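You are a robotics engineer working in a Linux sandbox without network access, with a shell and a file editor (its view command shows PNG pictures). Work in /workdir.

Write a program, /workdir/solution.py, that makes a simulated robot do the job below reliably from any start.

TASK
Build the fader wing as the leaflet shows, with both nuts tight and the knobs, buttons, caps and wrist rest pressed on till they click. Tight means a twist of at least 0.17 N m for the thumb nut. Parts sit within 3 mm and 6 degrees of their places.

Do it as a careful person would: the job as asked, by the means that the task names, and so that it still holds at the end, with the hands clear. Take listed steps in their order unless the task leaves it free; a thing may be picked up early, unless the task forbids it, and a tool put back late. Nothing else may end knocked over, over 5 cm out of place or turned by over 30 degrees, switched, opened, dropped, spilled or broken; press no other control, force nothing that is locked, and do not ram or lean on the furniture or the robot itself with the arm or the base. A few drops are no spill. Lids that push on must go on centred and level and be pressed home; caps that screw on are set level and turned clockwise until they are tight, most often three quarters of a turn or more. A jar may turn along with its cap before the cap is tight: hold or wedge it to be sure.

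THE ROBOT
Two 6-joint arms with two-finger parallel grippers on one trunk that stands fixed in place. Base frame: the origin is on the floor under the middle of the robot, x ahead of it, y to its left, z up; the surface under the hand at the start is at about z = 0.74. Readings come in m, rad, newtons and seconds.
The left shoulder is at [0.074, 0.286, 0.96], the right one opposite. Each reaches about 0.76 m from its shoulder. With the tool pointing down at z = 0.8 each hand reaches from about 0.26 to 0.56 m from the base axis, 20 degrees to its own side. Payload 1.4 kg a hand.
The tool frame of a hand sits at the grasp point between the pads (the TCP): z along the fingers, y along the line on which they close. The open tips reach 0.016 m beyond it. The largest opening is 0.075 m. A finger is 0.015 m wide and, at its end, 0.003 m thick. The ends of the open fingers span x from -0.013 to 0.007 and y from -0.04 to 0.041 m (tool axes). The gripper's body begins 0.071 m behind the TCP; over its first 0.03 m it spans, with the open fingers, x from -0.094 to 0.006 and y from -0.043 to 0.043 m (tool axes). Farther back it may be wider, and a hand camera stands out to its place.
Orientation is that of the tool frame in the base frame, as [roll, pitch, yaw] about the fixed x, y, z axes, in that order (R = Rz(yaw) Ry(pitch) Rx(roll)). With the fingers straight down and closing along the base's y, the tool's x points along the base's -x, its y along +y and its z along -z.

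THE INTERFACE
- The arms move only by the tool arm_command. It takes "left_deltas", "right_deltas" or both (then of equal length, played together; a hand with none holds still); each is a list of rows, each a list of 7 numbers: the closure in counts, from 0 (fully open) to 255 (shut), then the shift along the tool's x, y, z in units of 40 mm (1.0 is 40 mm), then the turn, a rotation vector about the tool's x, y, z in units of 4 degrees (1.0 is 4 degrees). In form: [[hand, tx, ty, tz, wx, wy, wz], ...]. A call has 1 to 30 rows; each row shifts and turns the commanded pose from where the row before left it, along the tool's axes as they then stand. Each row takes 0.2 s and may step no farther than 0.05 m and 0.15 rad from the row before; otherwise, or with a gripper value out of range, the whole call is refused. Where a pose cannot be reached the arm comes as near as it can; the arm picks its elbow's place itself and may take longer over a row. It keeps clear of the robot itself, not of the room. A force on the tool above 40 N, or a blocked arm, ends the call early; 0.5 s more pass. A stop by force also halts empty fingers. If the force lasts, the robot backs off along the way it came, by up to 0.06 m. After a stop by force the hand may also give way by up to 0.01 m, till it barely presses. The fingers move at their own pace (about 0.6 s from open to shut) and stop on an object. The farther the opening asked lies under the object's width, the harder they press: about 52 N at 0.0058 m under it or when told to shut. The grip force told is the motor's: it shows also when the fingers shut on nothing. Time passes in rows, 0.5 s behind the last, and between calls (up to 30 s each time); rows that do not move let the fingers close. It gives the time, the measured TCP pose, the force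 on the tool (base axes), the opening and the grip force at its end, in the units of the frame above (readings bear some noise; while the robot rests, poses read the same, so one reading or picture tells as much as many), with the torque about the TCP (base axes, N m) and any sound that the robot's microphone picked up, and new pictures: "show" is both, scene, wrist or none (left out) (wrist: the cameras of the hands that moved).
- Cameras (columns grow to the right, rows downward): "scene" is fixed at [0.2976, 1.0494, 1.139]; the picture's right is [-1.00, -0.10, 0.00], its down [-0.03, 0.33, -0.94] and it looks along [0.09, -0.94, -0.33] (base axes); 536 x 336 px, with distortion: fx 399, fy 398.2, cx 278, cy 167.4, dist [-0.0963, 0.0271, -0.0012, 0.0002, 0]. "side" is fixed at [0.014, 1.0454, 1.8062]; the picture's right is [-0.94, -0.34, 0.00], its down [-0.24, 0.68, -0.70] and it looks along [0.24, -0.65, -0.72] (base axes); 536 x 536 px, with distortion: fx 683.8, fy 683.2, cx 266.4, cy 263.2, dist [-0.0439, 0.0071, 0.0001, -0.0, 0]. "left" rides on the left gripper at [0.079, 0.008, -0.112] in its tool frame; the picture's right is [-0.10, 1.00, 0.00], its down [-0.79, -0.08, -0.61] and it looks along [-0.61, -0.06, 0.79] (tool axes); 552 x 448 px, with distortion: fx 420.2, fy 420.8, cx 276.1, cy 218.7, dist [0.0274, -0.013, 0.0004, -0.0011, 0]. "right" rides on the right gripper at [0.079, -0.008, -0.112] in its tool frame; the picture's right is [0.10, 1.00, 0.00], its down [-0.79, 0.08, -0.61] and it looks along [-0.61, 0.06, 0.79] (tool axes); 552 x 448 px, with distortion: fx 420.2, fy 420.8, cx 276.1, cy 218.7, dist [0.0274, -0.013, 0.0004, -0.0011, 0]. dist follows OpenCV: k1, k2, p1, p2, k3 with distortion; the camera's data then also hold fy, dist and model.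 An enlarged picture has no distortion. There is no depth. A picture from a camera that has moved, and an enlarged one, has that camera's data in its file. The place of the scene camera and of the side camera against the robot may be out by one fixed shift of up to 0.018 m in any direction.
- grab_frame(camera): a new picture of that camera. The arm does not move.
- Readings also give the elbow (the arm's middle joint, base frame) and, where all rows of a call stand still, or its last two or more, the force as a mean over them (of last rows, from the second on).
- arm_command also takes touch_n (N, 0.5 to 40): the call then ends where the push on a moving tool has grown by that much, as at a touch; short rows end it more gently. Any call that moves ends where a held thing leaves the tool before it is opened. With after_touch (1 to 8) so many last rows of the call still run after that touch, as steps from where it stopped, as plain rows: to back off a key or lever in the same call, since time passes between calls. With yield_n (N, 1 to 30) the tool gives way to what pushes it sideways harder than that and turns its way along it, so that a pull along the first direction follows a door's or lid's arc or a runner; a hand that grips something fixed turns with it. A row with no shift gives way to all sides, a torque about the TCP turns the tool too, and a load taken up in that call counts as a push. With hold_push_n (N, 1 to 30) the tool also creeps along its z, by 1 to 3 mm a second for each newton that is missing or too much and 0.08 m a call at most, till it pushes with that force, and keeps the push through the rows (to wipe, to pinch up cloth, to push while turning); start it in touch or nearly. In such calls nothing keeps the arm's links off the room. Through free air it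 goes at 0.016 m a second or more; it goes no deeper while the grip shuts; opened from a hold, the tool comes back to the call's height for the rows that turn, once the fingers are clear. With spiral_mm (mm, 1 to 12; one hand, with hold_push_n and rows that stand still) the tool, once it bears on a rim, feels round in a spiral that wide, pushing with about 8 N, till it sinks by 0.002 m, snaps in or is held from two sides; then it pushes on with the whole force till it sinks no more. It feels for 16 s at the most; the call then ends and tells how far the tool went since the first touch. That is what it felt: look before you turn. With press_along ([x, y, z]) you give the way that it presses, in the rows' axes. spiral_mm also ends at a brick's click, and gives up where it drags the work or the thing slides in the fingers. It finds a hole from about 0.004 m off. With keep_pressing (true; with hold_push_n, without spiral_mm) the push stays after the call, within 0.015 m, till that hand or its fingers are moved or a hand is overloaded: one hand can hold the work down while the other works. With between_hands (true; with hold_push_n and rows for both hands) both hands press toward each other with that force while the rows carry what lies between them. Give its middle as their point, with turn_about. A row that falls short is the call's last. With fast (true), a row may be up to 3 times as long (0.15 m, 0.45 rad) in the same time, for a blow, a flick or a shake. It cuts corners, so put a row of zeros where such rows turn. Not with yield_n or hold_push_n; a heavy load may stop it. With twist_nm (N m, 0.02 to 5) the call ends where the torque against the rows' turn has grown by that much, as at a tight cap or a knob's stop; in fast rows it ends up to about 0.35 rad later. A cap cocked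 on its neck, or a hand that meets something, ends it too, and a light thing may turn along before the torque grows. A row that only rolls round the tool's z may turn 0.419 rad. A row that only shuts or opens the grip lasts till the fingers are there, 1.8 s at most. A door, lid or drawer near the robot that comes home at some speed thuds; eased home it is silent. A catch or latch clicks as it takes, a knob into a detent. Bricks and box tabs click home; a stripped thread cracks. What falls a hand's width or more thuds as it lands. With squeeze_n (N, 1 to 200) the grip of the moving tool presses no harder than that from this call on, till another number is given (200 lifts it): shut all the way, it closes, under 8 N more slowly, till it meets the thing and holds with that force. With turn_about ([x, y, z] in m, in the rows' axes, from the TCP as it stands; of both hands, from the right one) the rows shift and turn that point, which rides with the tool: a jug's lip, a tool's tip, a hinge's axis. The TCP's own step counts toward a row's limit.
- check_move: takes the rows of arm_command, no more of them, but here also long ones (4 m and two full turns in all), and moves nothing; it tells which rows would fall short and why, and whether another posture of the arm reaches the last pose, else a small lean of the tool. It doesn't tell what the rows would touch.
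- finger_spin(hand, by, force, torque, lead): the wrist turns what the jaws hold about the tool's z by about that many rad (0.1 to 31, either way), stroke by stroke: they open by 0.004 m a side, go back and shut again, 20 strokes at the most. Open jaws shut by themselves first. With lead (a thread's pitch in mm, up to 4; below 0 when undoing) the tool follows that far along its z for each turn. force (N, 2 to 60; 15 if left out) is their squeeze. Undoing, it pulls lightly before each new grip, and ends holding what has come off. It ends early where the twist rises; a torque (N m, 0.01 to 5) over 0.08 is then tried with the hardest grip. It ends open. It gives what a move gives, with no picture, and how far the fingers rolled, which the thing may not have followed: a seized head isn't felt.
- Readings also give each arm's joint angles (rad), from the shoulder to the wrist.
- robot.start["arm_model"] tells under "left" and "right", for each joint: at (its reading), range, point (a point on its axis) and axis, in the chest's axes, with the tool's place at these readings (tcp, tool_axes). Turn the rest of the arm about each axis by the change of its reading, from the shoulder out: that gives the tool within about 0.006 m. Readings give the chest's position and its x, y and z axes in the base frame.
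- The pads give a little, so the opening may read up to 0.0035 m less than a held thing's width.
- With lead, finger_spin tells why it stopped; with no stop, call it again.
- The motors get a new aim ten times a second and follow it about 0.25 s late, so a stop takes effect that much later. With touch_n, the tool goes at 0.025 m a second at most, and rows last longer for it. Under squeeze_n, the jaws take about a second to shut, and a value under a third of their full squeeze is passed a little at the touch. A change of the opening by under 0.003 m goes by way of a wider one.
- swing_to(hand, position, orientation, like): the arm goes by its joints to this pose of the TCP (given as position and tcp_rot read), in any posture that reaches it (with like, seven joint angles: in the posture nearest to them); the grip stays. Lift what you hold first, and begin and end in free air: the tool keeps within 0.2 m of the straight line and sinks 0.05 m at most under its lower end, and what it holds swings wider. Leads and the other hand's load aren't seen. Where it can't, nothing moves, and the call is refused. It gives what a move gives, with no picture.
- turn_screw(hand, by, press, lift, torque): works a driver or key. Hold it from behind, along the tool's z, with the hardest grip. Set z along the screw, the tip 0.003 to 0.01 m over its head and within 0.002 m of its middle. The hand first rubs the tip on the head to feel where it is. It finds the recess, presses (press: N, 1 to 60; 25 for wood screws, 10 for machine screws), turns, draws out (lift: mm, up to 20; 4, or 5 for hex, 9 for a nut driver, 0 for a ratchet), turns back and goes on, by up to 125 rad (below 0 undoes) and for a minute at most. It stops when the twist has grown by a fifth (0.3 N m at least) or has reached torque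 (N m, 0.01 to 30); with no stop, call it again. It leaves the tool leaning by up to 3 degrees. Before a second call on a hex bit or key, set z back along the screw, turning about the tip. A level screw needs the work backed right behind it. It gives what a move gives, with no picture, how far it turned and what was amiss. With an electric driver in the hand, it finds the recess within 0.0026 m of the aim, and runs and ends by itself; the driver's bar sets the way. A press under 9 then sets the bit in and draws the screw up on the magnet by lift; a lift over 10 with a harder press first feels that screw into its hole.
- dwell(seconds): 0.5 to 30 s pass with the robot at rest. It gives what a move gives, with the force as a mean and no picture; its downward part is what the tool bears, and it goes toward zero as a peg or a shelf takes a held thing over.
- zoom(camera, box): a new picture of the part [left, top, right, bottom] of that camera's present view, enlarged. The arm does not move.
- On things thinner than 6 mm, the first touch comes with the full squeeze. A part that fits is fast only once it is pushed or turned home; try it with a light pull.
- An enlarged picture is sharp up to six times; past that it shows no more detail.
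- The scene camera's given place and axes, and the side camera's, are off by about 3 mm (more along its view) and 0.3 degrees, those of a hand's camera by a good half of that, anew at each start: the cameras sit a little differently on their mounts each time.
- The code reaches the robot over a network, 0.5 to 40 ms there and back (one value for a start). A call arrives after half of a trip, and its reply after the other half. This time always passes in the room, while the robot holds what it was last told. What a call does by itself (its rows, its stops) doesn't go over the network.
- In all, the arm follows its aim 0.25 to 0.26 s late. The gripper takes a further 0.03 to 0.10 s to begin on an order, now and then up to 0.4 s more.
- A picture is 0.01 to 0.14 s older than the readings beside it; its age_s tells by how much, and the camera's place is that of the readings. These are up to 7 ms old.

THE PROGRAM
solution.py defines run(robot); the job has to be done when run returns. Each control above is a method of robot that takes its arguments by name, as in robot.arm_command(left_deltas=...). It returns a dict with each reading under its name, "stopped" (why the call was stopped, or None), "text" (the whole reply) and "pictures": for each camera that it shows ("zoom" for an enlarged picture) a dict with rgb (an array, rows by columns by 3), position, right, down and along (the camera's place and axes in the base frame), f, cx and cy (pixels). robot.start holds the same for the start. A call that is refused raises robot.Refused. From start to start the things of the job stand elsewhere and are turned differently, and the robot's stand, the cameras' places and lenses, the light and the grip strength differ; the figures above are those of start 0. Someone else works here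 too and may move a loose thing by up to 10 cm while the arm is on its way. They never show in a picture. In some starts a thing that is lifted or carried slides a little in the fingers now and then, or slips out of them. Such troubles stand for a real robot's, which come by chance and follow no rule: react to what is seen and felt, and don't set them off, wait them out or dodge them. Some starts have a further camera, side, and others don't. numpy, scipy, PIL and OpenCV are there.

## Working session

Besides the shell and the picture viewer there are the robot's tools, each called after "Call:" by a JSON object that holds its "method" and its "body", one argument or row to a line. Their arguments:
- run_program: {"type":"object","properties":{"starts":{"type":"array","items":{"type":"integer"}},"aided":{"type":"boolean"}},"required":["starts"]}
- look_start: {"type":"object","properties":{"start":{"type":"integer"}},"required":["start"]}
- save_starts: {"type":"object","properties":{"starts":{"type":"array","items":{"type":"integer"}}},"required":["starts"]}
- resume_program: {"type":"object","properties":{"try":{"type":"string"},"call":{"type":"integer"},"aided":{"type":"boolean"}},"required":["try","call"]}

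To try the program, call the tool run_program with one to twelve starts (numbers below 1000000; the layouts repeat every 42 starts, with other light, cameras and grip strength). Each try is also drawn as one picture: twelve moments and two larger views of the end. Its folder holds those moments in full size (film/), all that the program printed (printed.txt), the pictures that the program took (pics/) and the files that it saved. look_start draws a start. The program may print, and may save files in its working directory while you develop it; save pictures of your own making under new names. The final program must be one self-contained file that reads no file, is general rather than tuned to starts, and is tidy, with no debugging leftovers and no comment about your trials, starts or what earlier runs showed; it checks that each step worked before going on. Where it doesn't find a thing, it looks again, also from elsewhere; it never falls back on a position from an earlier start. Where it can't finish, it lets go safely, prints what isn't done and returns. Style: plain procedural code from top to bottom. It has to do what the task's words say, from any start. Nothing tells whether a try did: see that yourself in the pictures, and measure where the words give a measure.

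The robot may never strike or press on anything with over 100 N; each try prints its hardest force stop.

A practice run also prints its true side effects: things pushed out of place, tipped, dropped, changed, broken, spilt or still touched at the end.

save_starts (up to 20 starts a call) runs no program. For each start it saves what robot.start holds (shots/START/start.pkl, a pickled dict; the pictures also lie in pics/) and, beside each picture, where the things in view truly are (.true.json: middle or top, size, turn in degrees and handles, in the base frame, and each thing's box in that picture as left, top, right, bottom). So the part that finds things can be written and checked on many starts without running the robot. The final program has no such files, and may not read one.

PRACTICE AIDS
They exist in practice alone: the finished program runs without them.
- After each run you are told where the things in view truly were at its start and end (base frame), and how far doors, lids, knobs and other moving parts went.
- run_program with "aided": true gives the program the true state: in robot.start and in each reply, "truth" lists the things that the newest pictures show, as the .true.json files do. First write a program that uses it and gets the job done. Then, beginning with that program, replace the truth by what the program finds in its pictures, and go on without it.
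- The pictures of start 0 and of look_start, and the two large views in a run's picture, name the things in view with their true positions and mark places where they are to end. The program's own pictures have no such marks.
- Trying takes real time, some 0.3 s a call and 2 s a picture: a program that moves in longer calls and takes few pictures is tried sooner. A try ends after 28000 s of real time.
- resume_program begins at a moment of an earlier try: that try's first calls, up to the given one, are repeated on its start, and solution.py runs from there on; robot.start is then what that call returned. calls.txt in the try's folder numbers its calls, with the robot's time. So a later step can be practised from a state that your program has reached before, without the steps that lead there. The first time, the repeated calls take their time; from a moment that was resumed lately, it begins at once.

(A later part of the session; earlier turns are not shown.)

View /workdir/runs/002_start0/pics/002_zoom.png

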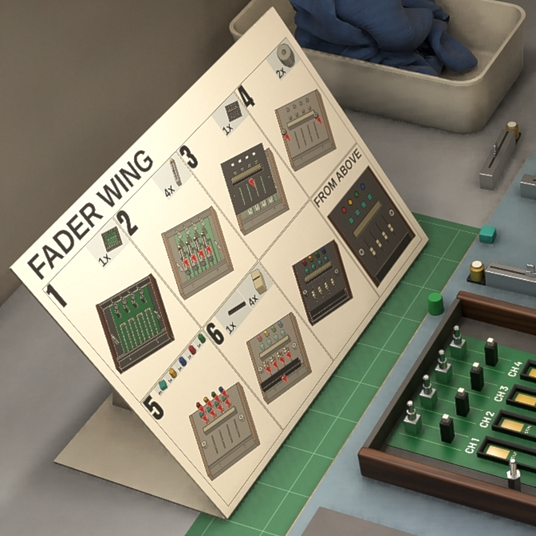

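View /workdir/runs/002_start0/pics/003_zoom.png

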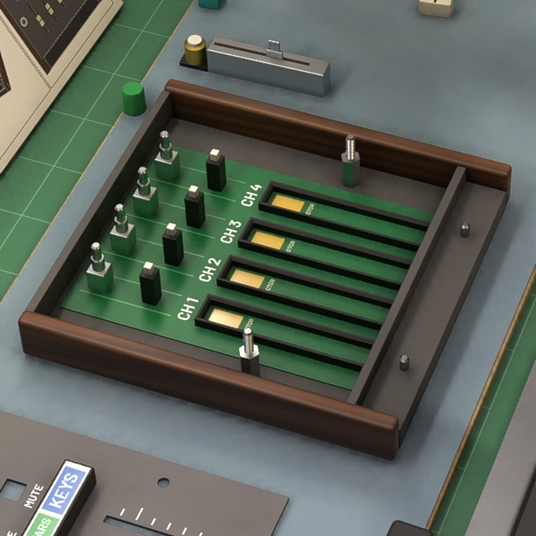

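View /workdir/runs/002_start0/pics/004_zoom.png

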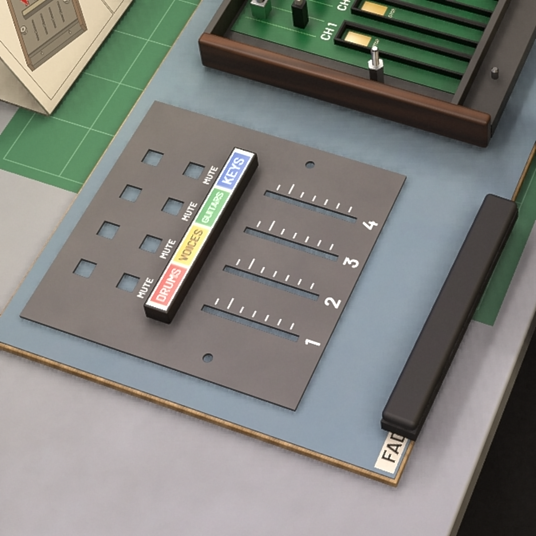

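View /workdir/runs/002_start0/film.png

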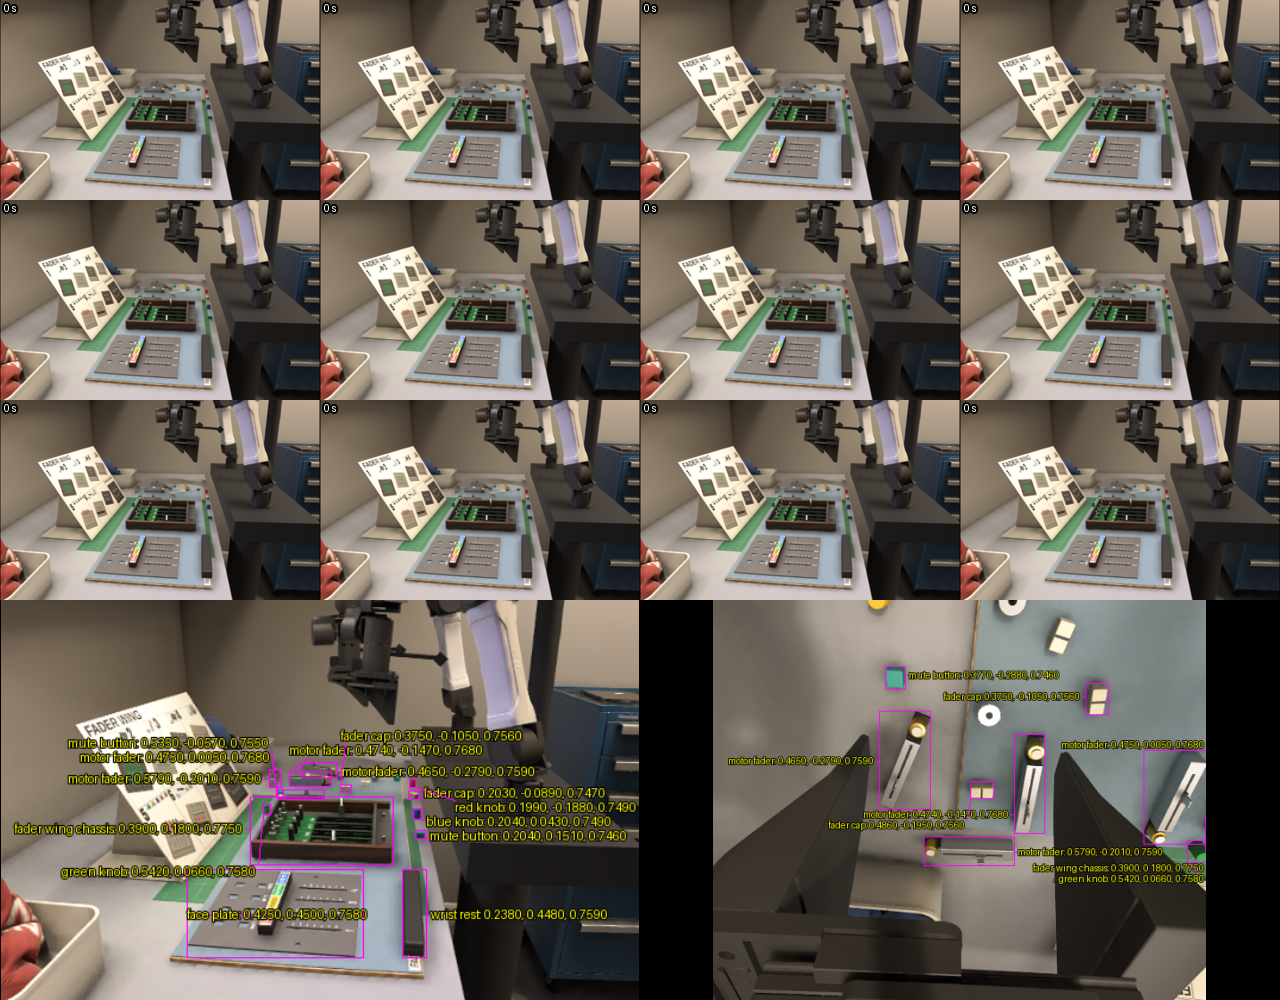

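```bash
cd /workdir; cat > /tmp/a.py <<'E'
import json,glob,pickle,numpy as np
for s in range(20):
    d=pickle.load(open(f'shots/{s}/start.pkl','rb'))
    th={}
    for f in glob.glob(f'shots/{s}/pics/*.true.json'):
        for t in json.load(open(f))['things']:
            th[(t['name'],tuple(t['centre']))]=t
    print('== start',s,d['left_position'],d['left_tcp_rot'],d['right_position'],d['right_tcp_rot'],d['chest position'],d['chest axes'][0], 'scene',d['pictures']['scene']['position'],'side',d['pictures']['side']['position'], {k:v['rgb'].shape[:2] for k,v in d['pictures'].items()}, d['pictures']['left']['f'],d['pictures']['right']['f'])
    if s<3:
        for k in sorted(th): print('   ',k,th[k]['yaw'],th[k]['size'],th[k]['foot_top_z'], th[k]['tilt'])
    else:
        print('   ',len(th),[(k[0][:7],k[1],th[k]['yaw']) for k in sorted(th) if k[0] in('fader wing chassis','face plate','wrist rest')])
E
python3 /tmp/a.py
cat > solution.py <<'E'
import numpy as np
def run(robot):
    for cam,box in [('side',[10,170,100,270]),('side',[70,105,160,205]),('side',[60,235,150,335]),('side',[110,165,200,255]),('side',[155,240,245,330]),('side',[225,240,315,330]),('side',[200,130,290,220])]:
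        r=robot.zoom(camera=cam,box=box)
E
```

```text
== start 0 [0.271, 0.0365, 0.9715] [-3.141, 0.009, 3.13] [0.3287, -0.2165, 0.9708] [3.13, -0.002, -3.138] [0.0002, 0.0, 0.96] [1.0, 0.0, 0.0] scene [0.2976 1.0494 1.139 ] side [0.014  1.0454 1.8062] {'scene': (336, 536), 'right': (448, 552), 'left': (448, 552), 'side': (536, 536)} 420.2 420.2
    ('blue knob', (0.204, 0.043, 0.749)) 126.0 [0.017, 0.016, 0.019] [0.74, 0.759] 0
    ('face plate', (0.425, 0.45, 0.758)) -90.0 [0.212, 0.219, 0.019] [0.749, 0.768] 0
    ('fader cap', (0.203, -0.089, 0.747)) 30.0 [0.013, 0.024, 0.014] [0.74, 0.754] 0
    ('fader cap', (0.375, -0.105, 0.756)) -82.0 [0.013, 0.024, 0.014] [0.749, 0.763] 0
    ('fader cap', (0.486, -0.195, 0.756)) -175.0 [0.013, 0.024, 0.014] [0.749, 0.763] 0
    ('fader wing chassis', (0.39, 0.18, 0.775)) -90.0 [0.238, 0.25, 0.052] [0.749, 0.801] 0
    ('green knob', (0.542, 0.066, 0.758)) 139.0 [0.017, 0.016, 0.019] [0.749, 0.768] 0
    ('motor fader', (0.465, -0.279, 0.759)) 71.0 [0.016, 0.11, 0.037] [0.74, 0.777] 0
    ('motor fader', (0.474, -0.147, 0.768)) 93.0 [0.016, 0.11, 0.037] [0.749, 0.786] 0
    ('motor fader', (0.475, 0.005, 0.768)) -88.0 [0.016, 0.11, 0.037] [0.749, 0.786] 0
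    ('motor fader', (0.579, -0.201, 0.759)) -175.0 [0.016, 0.11, 0.037] [0.74, 0.777] 0
    ('mute button', (0.204, 0.151, 0.746)) 92.0 [0.016, 0.016, 0.013] [0.74, 0.753] 0
    ('mute button', (0.377, -0.288, 0.746)) 91.0 [0.016, 0.016, 0.013] [0.74, 0.753] 0
    ('mute button', (0.535, -0.057, 0.755)) 6.0 [0.016, 0.016, 0.013] [0.749, 0.762] 0
    ('red knob', (0.199, -0.188, 0.749)) 101.0 [0.017, 0.016, 0.019] [0.74, 0.759] 0
    ('wrist rest', (0.238, 0.448, 0.759)) 88.0 [0.2, 0.026, 0.021] [0.749, 0.77] 0
== start 1 [0.2697, 0.0408, 0.9728] [-3.14, 0.011, 3.133] [0.2859, -0.1703, 1.0237] [3.129, 0.0, -3.134] [-0.0001, 0.0001, 0.96] [1.0, 0.0004, 0.0] scene [0.6172 0.093  1.8267] side [0.2506 1.0283 1.0763] {'scene': (336, 536), 'right': (448, 552), 'left': (448, 552), 'side': (536, 536)} 420.2 420.2
    ('blue knob', (0.614, -0.09, 0.749)) 18.0 [0.017, 0.016, 0.019] [0.74, 0.759] 0
    ('face plate', (0.474, 0.45, 0.758)) -90.0 [0.212, 0.219, 0.019] [0.749, 0.768] 0
    ('fader cap', (0.262, -0.122, 0.746)) -59.0 [0.013, 0.024, 0.014] [0.74, 0.753] 90
    ('fader cap', (0.377, -0.153, 0.756)) 86.0 [0.013, 0.024, 0.014] [0.749, 0.763] 0
    ('fader cap', (0.455, -0.155, 0.756)) -164.0 [0.013, 0.024, 0.014] [0.749, 0.763] 0
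    ('fader wing chassis', (0.44, 0.18, 0.775)) -90.0 [0.238, 0.25, 0.052] [0.749, 0.801] 0
    ('green knob', (0.523, -0.286, 0.749)) 104.0 [0.017, 0.016, 0.019] [0.74, 0.759] 0
    ('motor fader', (0.525, -0.105, 0.768)) -89.0 [0.016, 0.11, 0.037] [0.749, 0.786] 0
    ('motor fader', (0.525, -0.05, 0.768)) -93.0 [0.016, 0.11, 0.037] [0.749, 0.786] 0
    ('motor fader', (0.525, 0.005, 0.768)) -88.0 [0.016, 0.11, 0.037] [0.749, 0.786] 0
    ('motor fader', (0.59, -0.217, 0.768)) 151.0 [0.016, 0.11, 0.037] [0.749, 0.786] 0
    ('mute button', (0.262, -0.173, 0.746)) -10.0 [0.016, 0.016, 0.013] [0.74, 0.753] 0
    ('mute button', (0.4, -0.245, 0.746)) -121.0 [0.016, 0.016, 0.013] [0.74, 0.753] 0
    ('mute button', (0.61, -0.136, 0.75)) 89.0 [0.016, 0.016, 0.013] [0.74, 0.76] 35
    ('red knob', (0.519, -0.207, 0.758)) -109.0 [0.017, 0.016, 0.019] [0.749, 0.768] 0
    ('wrist rest', (0.312, 0.431, 0.759)) 95.0 [0.2, 0.026, 0.021] [0.749, 0.77] 0
== start 2 [0.2684, 0.0508, 0.9716] [3.139, 0.005, 3.131] [0.2358, -0.4932, 0.9679] [-3.129, -0.004, 3.136] [0.0001, 0.0, 0.96] [1.0, 0.0004, 0.0] scene [0.6756 0.9625 1.1304] side [ 0.0589 -0.1396  2.2167] {'scene': (336, 536), 'right': (448, 552), 'left': (448, 552), 'side': (536, 536)} 420.2 420.2
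    ('blue knob', (0.206, -0.115, 0.749)) 149.0 [0.017, 0.016, 0.019] [0.74, 0.759] 0
    ('face plate', (0.424, 0.45, 0.758)) -90.0 [0.212, 0.219, 0.019] [0.749, 0.768] 0
    ('fader cap', (0.201, -0.067, 0.747)) -60.0 [0.013, 0.024, 0.014] [0.74, 0.754] 0
    ('fader cap', (0.392, -0.267, 0.747)) 75.0 [0.013, 0.024, 0.014] [0.74, 0.754] 0
    ('fader cap', (0.472, -0.272, 0.747)) -123.0 [0.013, 0.024, 0.014] [0.74, 0.754] 0
    ('fader wing chassis', (0.39, 0.18, 0.775)) -90.0 [0.238, 0.25, 0.052] [0.749, 0.801] 0
    ('green knob', (0.199, 0.157, 0.749)) -146.0 [0.017, 0.016, 0.019] [0.74, 0.759] 0
    ('motor fader', (0.261, -0.268, 0.763)) -13.0 [0.016, 0.11, 0.037] [0.74, 0.787] 5
    ('motor fader', (0.475, -0.105, 0.768)) -89.0 [0.016, 0.11, 0.037] [0.749, 0.786] 0
    ('motor fader', (0.475, 0.005, 0.768)) -88.0 [0.016, 0.11, 0.037] [0.749, 0.786] 0
    ('motor fader', (0.579, -0.121, 0.748)) 175.0 [0.016, 0.11, 0.037] [0.74, 0.756] 90
    ('mute button', (0.2, 0.034, 0.746)) -74.0 [0.016, 0.016, 0.013] [0.74, 0.753] 0
    ('mute button', (0.214, -0.154, 0.746)) 139.0 [0.016, 0.016, 0.013] [0.74, 0.753] 0
    ('mute button', (0.272, -0.182, 0.755)) -177.0 [0.016, 0.016, 0.013] [0.749, 0.762] 0
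    ('red knob', (0.466, -0.149, 0.758)) 105.0 [0.017, 0.016, 0.019] [0.749, 0.768] 0
    ('wrist rest', (0.271, 0.45, 0.759)) -90.0 [0.2, 0.026, 0.021] [0.749, 0.77] 0
== start 3 [0.3126, 0.1235, 0.9722] [3.137, 0.012, 3.14] [0.257, -0.0898, 0.9999] [3.138, 0.002, -3.131] [0.0001, 0.0001, 0.9601] [1.0, 0.0, 0.0] scene [-0.0666  0.9916  1.1835] side [0.1537 1.0711 1.8494] {'scene': (336, 536), 'right': (448, 552), 'left': (448, 552), 'side': (536, 536)} 420.2 420.2
    16 [('face pl', (0.475, 0.5, 0.758), -90.0), ('fader w', (0.44, 0.23, 0.775), -90.0), ('wrist r', (0.281, 0.405, 0.759), 95.0)]
== start 4 [0.3065, 0.1266, 0.971] [-3.126, -0.001, 3.131] [0.3131, -0.1108, 0.9716] [3.128, 0.0, -3.131] [-0.0, -0.0001, 0.96] [1.0, 0.0, 0.0] scene [0.5395 1.0535 1.0917] side [-0.4457  1.3948  1.7762] {'scene': (336, 536), 'right': (448, 552), 'left': (448, 552), 'side': (536, 536)} 420.2 420.2
    16 [('face pl', (0.475, 0.45, 0.758), -90.0), ('fader w', (0.44, 0.18, 0.775), -90.0), ('wrist r', (0.321, 0.45, 0.759), -90.0)]
== start 5 [0.2886, 0.1683, 1.0022] [-3.131, 0.0, 3.136] [0.3055, -0.1292, 0.971] [3.129, -0.005, -3.129] [0.0, -0.0001, 0.96] [1.0, 0.0004, 0.0] scene [0.7553 1.0153 1.2984] side [0.0539 0.9822 1.3801] {'scene': (336, 536), 'right': (448, 552), 'left': (448, 552), 'side': (536, 536)} 420.2 420.2
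    16 [('face pl', (0.474, 0.55, 0.758), -90.0), ('fader w', (0.44, 0.28, 0.775), -90.0), ('wrist r', (0.291, 0.596, 0.759), 91.0)]
== start 6 [0.3199, 0.2324, 0.9709] [3.138, 0.005, 3.136] [0.3139, -0.1132, 0.9714] [3.14, 0.007, -3.128] [0.0001, 0.0002, 0.96] [1.0, 0.0004, 0.0] scene [0.502  0.2344 1.8558] side [-0.015   1.1908  1.6653] {'scene': (336, 536), 'right': (448, 552), 'left': (448, 552), 'side': (536, 536)} 420.2 420.2
    16 [('face pl', (0.474, 0.55, 0.758), -90.0), ('fader w', (0.44, 0.28, 0.775), -90.0), ('wrist r', (0.264, 0.576, 0.755), -88.0)]
== start 7 [0.3404, 0.2416, 0.9704] [-3.14, -0.023, 3.138] [0.298, -0.4003, 0.9678] [3.14, -0.019, 3.135] [-0.0, -0.0001, 0.96] [1.0, 0.0004, 0.0] scene [0.0118 1.0259 1.1789] side [0.4733 1.1686 1.7536] {'scene': (336, 536), 'right': (448, 552), 'left': (448, 552), 'side': (536, 536)} 420.2 420.2
    16 [('face pl', (0.474, 0.55, 0.758), -90.0), ('fader w', (0.44, 0.28, 0.775), -90.0), ('wrist r', (0.321, 0.55, 0.759), -90.0)]
== start 8 [0.2631, 0.0697, 0.9716] [-3.129, -0.002, 3.133] [0.3448, -0.1968, 0.9712] [-3.131, 0.011, -3.136] [-0.0002, 0.0, 0.96] [1.0, 0.0, 0.0] scene [0.0199 0.0192 1.468 ] side [0.4466 1.047  1.269 ] {'scene': (336, 536), 'right': (448, 552), 'left': (448, 552), 'side': (536, 536)} 420.2 420.2
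    16 [('face pl', (0.425, 0.45, 0.758), -90.0), ('fader w', (0.39, 0.18, 0.775), -90.0), ('wrist r', (0.248, 0.531, 0.759), 96.0)]
== start 9 [0.2664, 0.0621, 0.9719] [3.142, 0.009, 3.131] [0.3003, -0.1408, 0.9703] [3.129, -0.002, -3.131] [0.0002, 0.0001, 0.96] [1.0, 0.0004, 0.0] scene [0.1323 0.99   1.2474] side [0.6545 1.2406 1.5779] {'scene': (336, 536), 'right': (448, 552), 'left': (448, 552), 'side': (536, 536)} 420.2 420.2
    16 [('face pl', (0.474, 0.5, 0.758), -90.0), ('fader w', (0.44, 0.23, 0.775), -90.0), ('wrist r', (0.321, 0.5, 0.759), -90.0)]
== start 10 [0.2584, 0.0861, 1.025] [-3.137, 0.002, 3.133] [0.3066, -0.1279, 0.9706] [3.133, -0.003, -3.131] [-0.0, 0.0001, 0.96] [1.0, 0.0004, 0.0] scene [0.667  0.9557 1.083 ] side [-0.0979  1.1689  1.5573] {'scene': (336, 536), 'right': (448, 552), 'left': (448, 552), 'side': (536, 536)} 420.2 420.2
    16 [('face pl', (0.424, 0.45, 0.758), -90.0), ('fader w', (0.39, 0.18, 0.775), -90.0), ('wrist r', (0.241, 0.463, 0.759), 104.0)]
== start 11 [0.3154, 0.1057, 0.9719] [-3.136, 0.002, 3.13] [0.3443, -0.1962, 0.9712] [-3.133, 0.009, -3.133] [0.0, 0.0, 0.9598] [1.0, 0.0, 0.0] scene [0.221  0.1626 1.809 ] side [0.2983 0.907  1.3617] {'scene': (336, 536), 'right': (448, 552), 'left': (448, 552), 'side': (536, 536)} 420.2 420.2
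    16 [('face pl', (0.475, 0.45, 0.758), -90.0), ('fader w', (0.44, 0.18, 0.775), -90.0), ('wrist r', (0.321, 0.45, 0.759), -90.0)]
== start 12 [0.2592, 0.0876, 0.9974] [-3.142, 0.007, 3.131] [0.3025, -0.1368, 1.0083] [3.128, -0.003, -3.133] [0.0, -0.0001, 0.9599] [1.0, 0.0, 0.0] scene [0.2582 0.9608 1.1925] side [ 0.1416 -0.5683  1.5816] {'scene': (336, 536), 'right': (448, 552), 'left': (448, 552), 'side': (536, 536)} 420.2 420.2
    16 [('face pl', (0.425, 0.4, 0.758), -90.0), ('fader w', (0.39, 0.13, 0.775), -90.0), ('wrist r', (0.271, 0.4, 0.759), -90.0)]
== start 13 [0.3066, 0.1279, 0.9717] [-3.128, 0.0, 3.131] [0.2962, -0.154, 0.971] [3.129, 0.0, -3.138] [0.0002, -0.0002, 0.96] [1.0, 0.0004, 0.0] scene [0.0374 0.9862 1.2576] side [ 0.6862 -0.3769  1.57  ] {'scene': (336, 536), 'right': (448, 552), 'left': (448, 552), 'side': (536, 536)} 420.2 420.2
    16 [('face pl', (0.474, 0.55, 0.758), -90.0), ('fader w', (0.44, 0.28, 0.775), -90.0), ('wrist r', (0.321, 0.55, 0.759), -90.0)]
== start 14 [0.2536, 0.0997, 1.0078] [-3.14, 0.003, 3.131] [0.2525, -0.473, 0.9679] [-3.138, -0.016, 3.135] [0.0001, 0.0001, 0.9601] [1.0, 0.0004, 0.0] scene [0.1683 0.1054 1.9183] side [ 0.6074 -0.4802  1.713 ] {'scene': (336, 536), 'right': (448, 552), 'left': (448, 552), 'side': (536, 536)} 420.2 420.2
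    16 [('face pl', (0.474, 0.45, 0.758), -90.0), ('fader w', (0.44, 0.18, 0.775), -90.0), ('wrist r', (0.257, 0.522, 0.753), 91.0)]
== start 15 [0.2633, 0.0643, 0.9725] [-3.127, -0.002, 3.133] [0.2976, -0.1507, 0.9991] [3.133, -0.002, -3.135] [-0.0002, -0.0001, 0.9601] [1.0, 0.0, 0.0] scene [0.051  0.9505 1.2567] side [ 0.4609 -0.4371  1.6052] {'scene': (336, 536), 'right': (448, 552), 'left': (448, 552), 'side': (536, 536)} 420.2 420.2
    16 [('face pl', (0.425, 0.5, 0.758), -90.0), ('fader w', (0.39, 0.23, 0.775), -90.0), ('wrist r', (0.271, 0.5, 0.759), -90.0)]
== start 16 [0.3128, 0.112, 0.9714] [-3.128, 0.002, 3.131] [0.3387, -0.2016, 0.971] [3.129, 0.0, -3.136] [0.0, -0.0, 0.96] [1.0, 0.0, 0.0] scene [-0.0161  0.9303  1.117 ] side [0.0294 0.0234 1.818 ] {'scene': (336, 536), 'right': (448, 552), 'left': (448, 552), 'side': (536, 536)} 420.2 420.2
    16 [('face pl', (0.475, 0.4, 0.758), -90.0), ('fader w', (0.44, 0.13, 0.775), -90.0), ('wrist r', (0.321, 0.4, 0.759), -90.0)]
== start 17 [0.3471, 0.1907, 0.9717] [3.138, 0.011, 3.133] [0.3198, -0.0927, 0.9712] [3.141, 0.005, -3.128] [-0.0001, 0.0002, 0.9598] [1.0, 0.0004, 0.0] scene [0.751  0.9146 1.2243] side [0.0669 0.9342 1.4014] {'scene': (336, 536), 'right': (448, 552), 'left': (448, 552), 'side': (536, 536)} 420.2 420.2
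    16 [('face pl', (0.424, 0.5, 0.758), -90.0), ('fader w', (0.39, 0.23, 0.775), -90.0), ('wrist r', (0.221, 0.506, 0.757), -99.0)]
== start 18 [0.3229, 0.0934, 0.9708] [3.138, 0.009, 3.138] [0.3001, -0.1459, 0.9707] [3.131, 0.0, -3.137] [0.0002, -0.0002, 0.96] [1.0, 0.0, 0.0] scene [0.6782 0.979  1.0965] side [-0.0319  0.9966  1.0959] {'scene': (336, 536), 'right': (448, 552), 'left': (448, 552), 'side': (536, 536)} 420.2 420.2
    16 [('face pl', (0.425, 0.45, 0.758), -90.0), ('fader w', (0.39, 0.18, 0.775), -90.0), ('wrist r', (0.208, 0.477, 0.75), -87.0)]
== start 19 [0.2562, 0.0891, 1.021] [-3.131, -0.003, 3.131] [0.3102, -0.1174, 0.9717] [3.129, -0.002, -3.131] [0.0002, 0.0001, 0.96] [1.0, 0.0, 0.0] scene [0.1979 1.0006 1.1683] side [ 0.6745 -0.5182  1.5059] {'scene': (336, 536), 'right': (448, 552), 'left': (448, 552), 'side': (536, 536)} 420.2 420.2
    16 [('face pl', (0.475, 0.45, 0.758), -90.0), ('fader w', (0.44, 0.18, 0.775), -90.0), ('wrist r', (0.321, 0.45, 0.759), -90.0)]
```

Call:
{"method": "run_program", "body": {
  "starts": [0],
  "aided": true
}}

```text
start 0: the program ran to its end; ended at 0 s after 7 calls; force stops 0; side effects: none; picture: runs/003_start0/film.png
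truly, at the start (base frame, m): fader wing chassis middle [0.39, 0.18, 0.775], turned -90.0 degrees; face plate middle [0.425, 0.45, 0.758], turned -90.0 degrees; motor fader middle [0.475, 0.005, 0.768], turned -88.0 degrees; motor fader middle [0.465, -0.279, 0.759], turned 71.0 degrees; motor fader middle [0.579, -0.201, 0.759], turned -175.0 degrees; motor fader middle [0.474, -0.147, 0.768], turned 93.0 degrees; wrist rest middle [0.238, 0.448, 0.759], turned 88.0 degrees; fader cap middle [0.203, -0.089, 0.747], turned 30.0 degrees; mute button middle [0.377, -0.288, 0.746], turned 91.0 degrees; green knob middle [0.542, 0.066, 0.758], turned 139.0 degrees; fader cap middle [0.486, -0.195, 0.756], turned -175.0 degrees; mute button middle [0.204, 0.151, 0.746], turned 92.0 degrees; red knob middle [0.199, -0.188, 0.749], turned 101.0 degrees; fader cap middle [0.375, -0.105, 0.756], turned -82.0 degrees; mute button middle [0.535, -0.057, 0.755], turned 6.0 degrees; blue knob middle [0.204, 0.043, 0.749], turned 126.0 degrees
truly, at the end (base frame, m): fader wing chassis middle [0.39, 0.18, 0.775], turned -90.0 degrees; face plate middle [0.425, 0.45, 0.758], turned -90.0 degrees; motor fader middle [0.475, 0.005, 0.768], turned -88.0 degrees; motor fader middle [0.465, -0.279, 0.759], turned 71.0 degrees; motor fader middle [0.579, -0.201, 0.759], turned -175.0 degrees; motor fader middle [0.474, -0.147, 0.768], turned 93.0 degrees; wrist rest middle [0.238, 0.448, 0.759], turned 88.0 degrees; fader cap middle [0.203, -0.089, 0.747], turned 30.0 degrees; mute button middle [0.377, -0.288, 0.746], turned 91.0 degrees; green knob middle [0.542, 0.066, 0.758], turned 139.0 degrees; fader cap middle [0.486, -0.195, 0.756], turned -175.0 degrees; mute button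 middle [0.204, 0.151, 0.746], turned 92.0 degrees; red knob middle [0.199, -0.188, 0.749], turned 101.0 degrees; fader cap middle [0.375, -0.105, 0.756], turned -82.0 degrees; mute button middle [0.535, -0.057, 0.755], turned 6.0 degrees; blue knob middle [0.204, 0.043, 0.749], turned 126.0 degrees
```

```bash
cd /workdir; mkdir -p tools view; cat > tools/mont.py <<'E'
import sys,cv2,numpy as np
# usage: mont.py out cols scale files...
out,cols,sc=sys.argv[1],int(sys.argv[2]),float(sys.argv[3])
ims=[]
for f in sys.argv[4:]:
    im=cv2.imread(f)
    im=cv2.resize(im,None,fx=sc,fy=sc,interpolation=cv2.INTER_CUBIC if sc>1 else cv2.INTER_AREA)
    lab='/'.join([p for p in f.split('/') if p not in('pics','runs','shots')])[-34:-4]
    cv2.putText(im,lab,(3,12),cv2.FONT_HERSHEY_SIMPLEX,0.4,(0,255,255),1)
    ims.append(im)
h=max(i.shape[0] for i in ims);w=max(i.shape[1] for i in ims)
rows=(len(ims)+cols-1)//cols
M=np.zeros((rows*h,cols*w,3),np.uint8)
for k,i in enumerate(ims):
    M[k//cols*h:k//cols*h+i.shape[0],k%cols*w:k%cols*w+i.shape[1]]=i
cv2.imwrite(out,M)
E
python3 tools/mont.py view/a.png 2 1.3 runs/003_start0/pics/00[1-4]_zoom.png; python3 tools/mont.py view/b.png 3 1 runs/003_start0/pics/00[5-7]_zoom.png
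```

```text
(no output)
```

View /workdir/view/a.png

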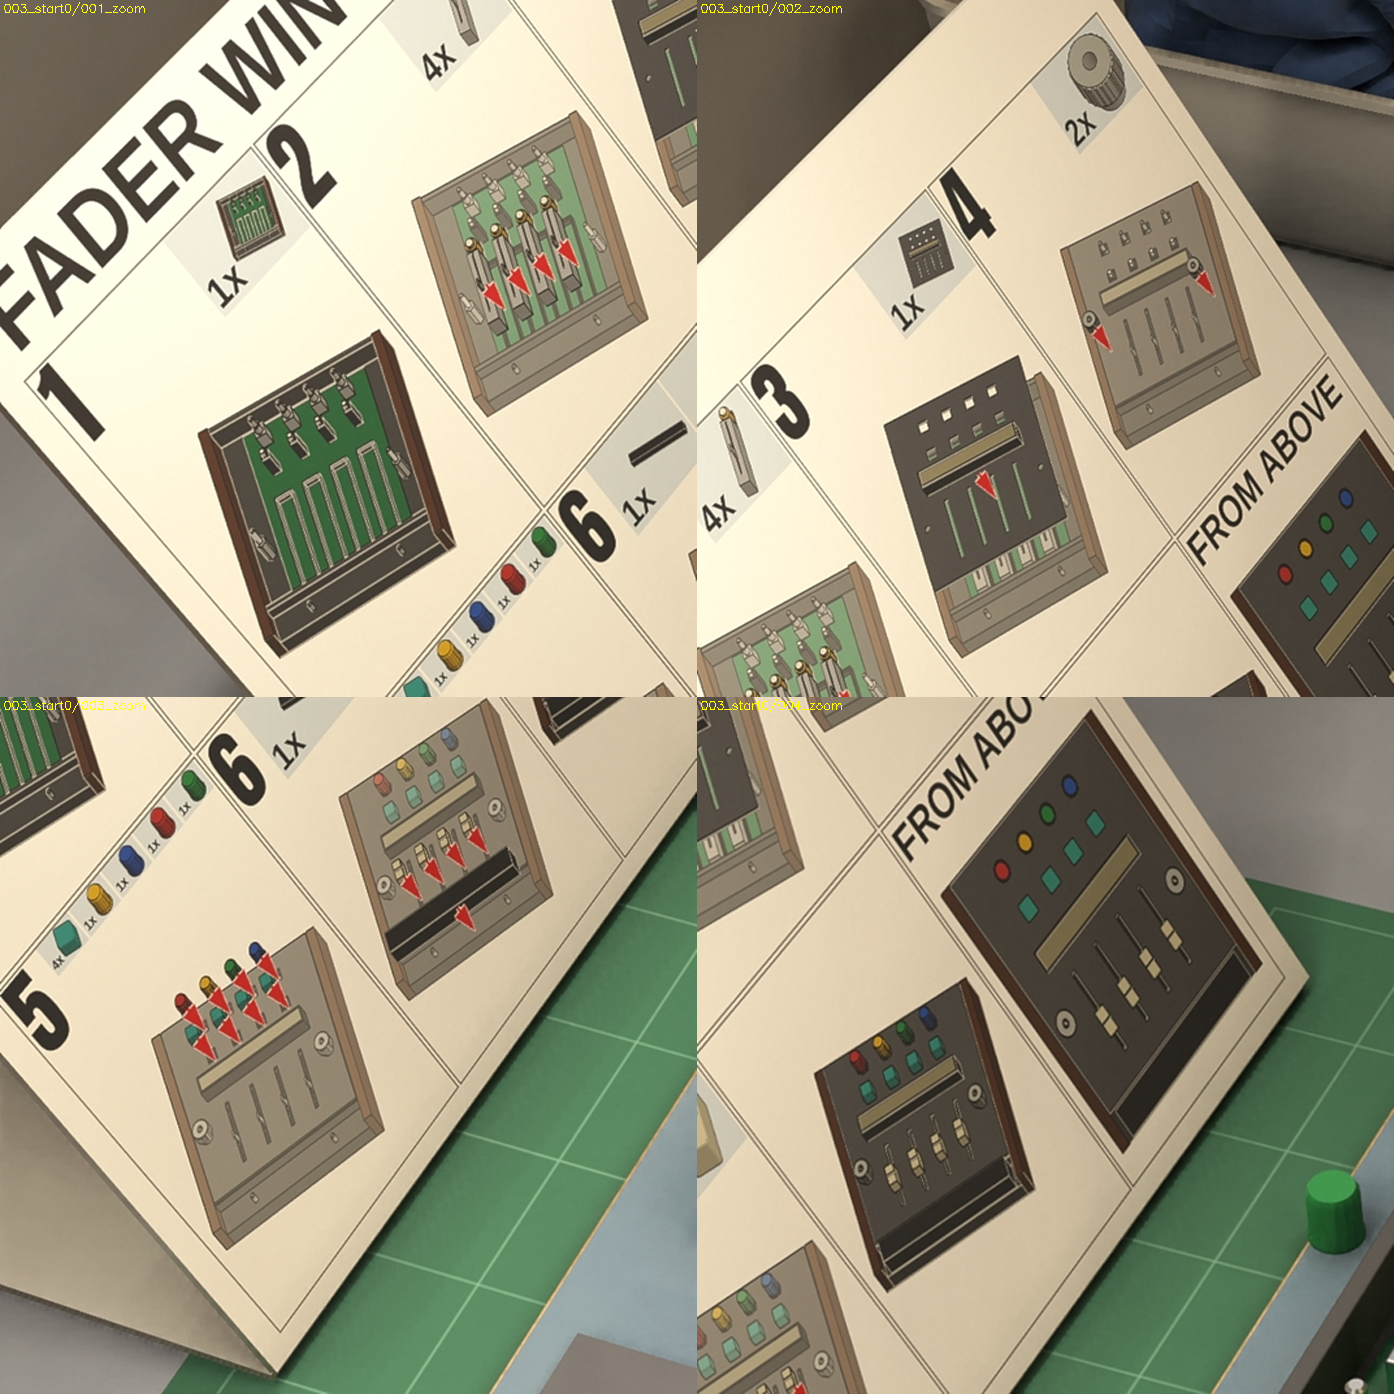

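View /workdir/view/b.png

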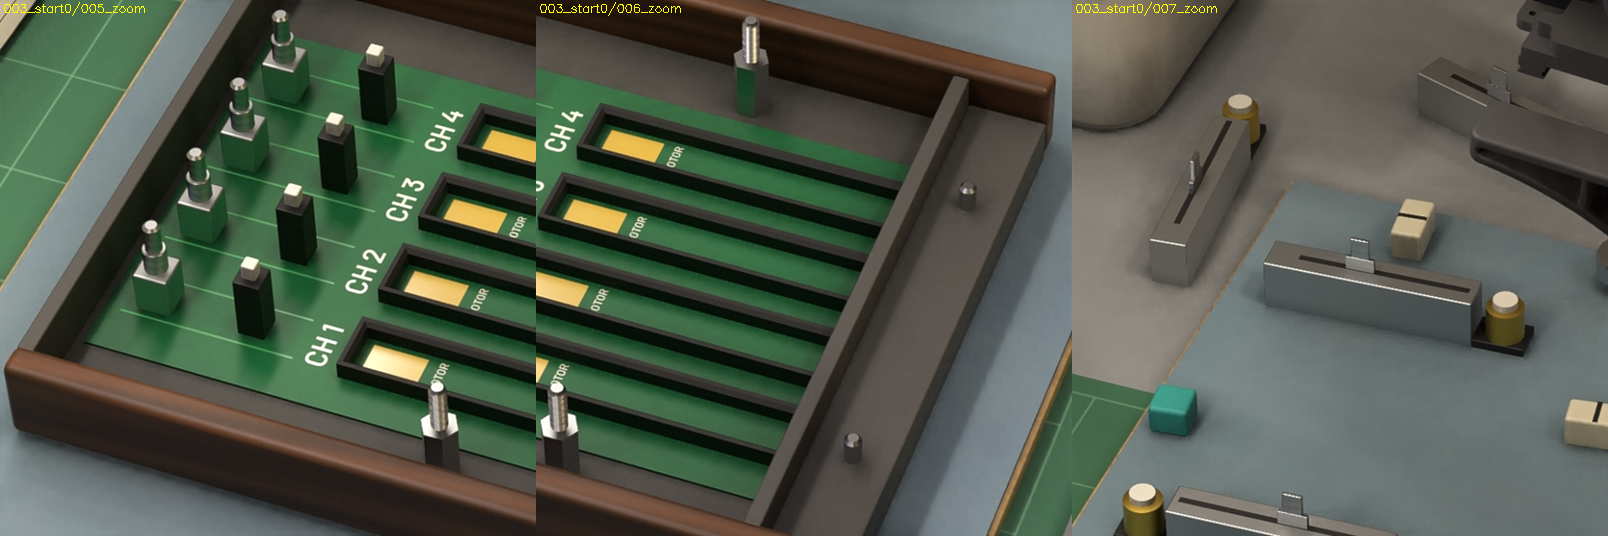

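```bash
cd /workdir; python3 tools/mont.py view/a.png 4 0.85 shots/{1,2,3,4,5,6,7,8,9,10,11,12}/pics/000_side.png;  python3 tools/mont.py view/b.png 4 0.85 shots/{1,2,3,4,5,6,7,8,9,10,11,12}/pics/000_right.png
cat > /tmp/a.py <<'E'
import json,glob,pickle,numpy as np
allp={}
for s in range(20):
    th={}
    for f in glob.glob(f'shots/{s}/pics/*.true.json'):
        for t in json.load(open(f))['things']:
            th[(t['name'],tuple(t['centre']))]=t
    print(s,[(k[0],k[1],th[k]['yaw'],th[k]['tilt']) for k in sorted(th) if th[k]['tilt']])
    for k in th: allp.setdefault(k[0].split()[-1],[]).append(k[1])
for k,v in allp.items(): print(k,np.min(v,0),np.max(v,0))
E
python3 /tmp/a.py
```

```text
0 []
1 [('fader cap', (0.262, -0.122, 0.746), -59.0, 90), ('mute button', (0.61, -0.136, 0.75), 89.0, 35)]
2 [('motor fader', (0.261, -0.268, 0.763), -13.0, 5), ('motor fader', (0.579, -0.121, 0.748), 175.0, 90)]
3 [('fader cap', (0.262, 0.015, 0.746), 132.0, 90), ('mute button', (0.269, 0.217, 0.75), 11.0, 35)]
4 [('green knob', (0.26, 0.321, 0.748), -103.0, 90)]
5 [('blue knob', (0.371, -0.138, 0.748), -175.0, 90)]
6 [('fader cap', (0.27, -0.089, 0.752), -121.0, 25), ('motor fader', (0.525, -0.142, 0.764), 54.0, 9), ('mute button', (0.267, 0.285, 0.748), 115.0, 90), ('wrist rest', (0.264, 0.576, 0.755), -88.0, 24)]
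7 [('fader cap', (0.623, 0.051, 0.746), 113.0, 90), ('mute button', (0.272, 0.155, 0.752), 37.0, 35)]
8 [('mute button', (0.219, -0.196, 0.748), 116.0, 90)]
9 []
10 [('mute button', (0.526, -0.232, 0.748), 83.0, 90), ('red knob', (0.212, 0.039, 0.748), 90.0, 90)]
11 [('blue knob', (0.584, -0.24, 0.748), -2.0, 90), ('fader cap', (0.262, -0.031, 0.746), 134.0, 90), ('motor fader', (0.622, -0.173, 0.765), -104.0, 7), ('mute button', (0.618, -0.116, 0.748), 58.0, 90), ('red knob', (0.423, -0.239, 0.748), 175.0, 89)]
12 [('fader cap', (0.21, -0.018, 0.746), 5.0, 90), ('fader cap', (0.221, -0.258, 0.752), 91.0, 30), ('motor fader', (0.49, -0.306, 0.764), -173.0, 6)]
13 []
14 [('fader cap', (0.609, -0.081, 0.752), -108.0, 27), ('wrist rest', (0.257, 0.522, 0.753), 91.0, 90)]
15 [('motor fader', (0.478, -0.219, 0.763), -177.0, 5)]
16 [('motor fader', (0.555, -0.294, 0.765), 16.0, 7), ('mute button', (0.269, 0.056, 0.75), 11.0, 35)]
17 [('fader cap', (0.223, 0.046, 0.753), -72.0, 32), ('wrist rest', (0.221, 0.506, 0.757), -99.0, 14)]
18 [('motor fader', (0.198, 0.019, 0.748), -160.0, 90), ('motor fader', (0.478, -0.265, 0.764), 22.0, 5), ('red knob', (0.208, -0.183, 0.748), -87.0, 90)]
19 [('motor fader', (0.346, -0.248, 0.748), -63.0, 90), ('mute button', (0.615, -0.062, 0.748), -116.0, 90)]
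chassis [0.39  0.13  0.775] [0.44  0.28  0.775]
plate [0.424 0.4   0.758] [0.475 0.55  0.758]
fader [ 0.198 -0.306  0.748] [0.637 0.105 0.768]
rest [0.208 0.4   0.75 ] [0.321 0.596 0.759]
cap [ 0.2   -0.348  0.746] [0.675 0.164 0.756]
button [ 0.2   -0.337  0.746] [0.688 0.304 0.755]
knob [ 0.199 -0.334  0.748] [0.614 0.321 0.758]
```

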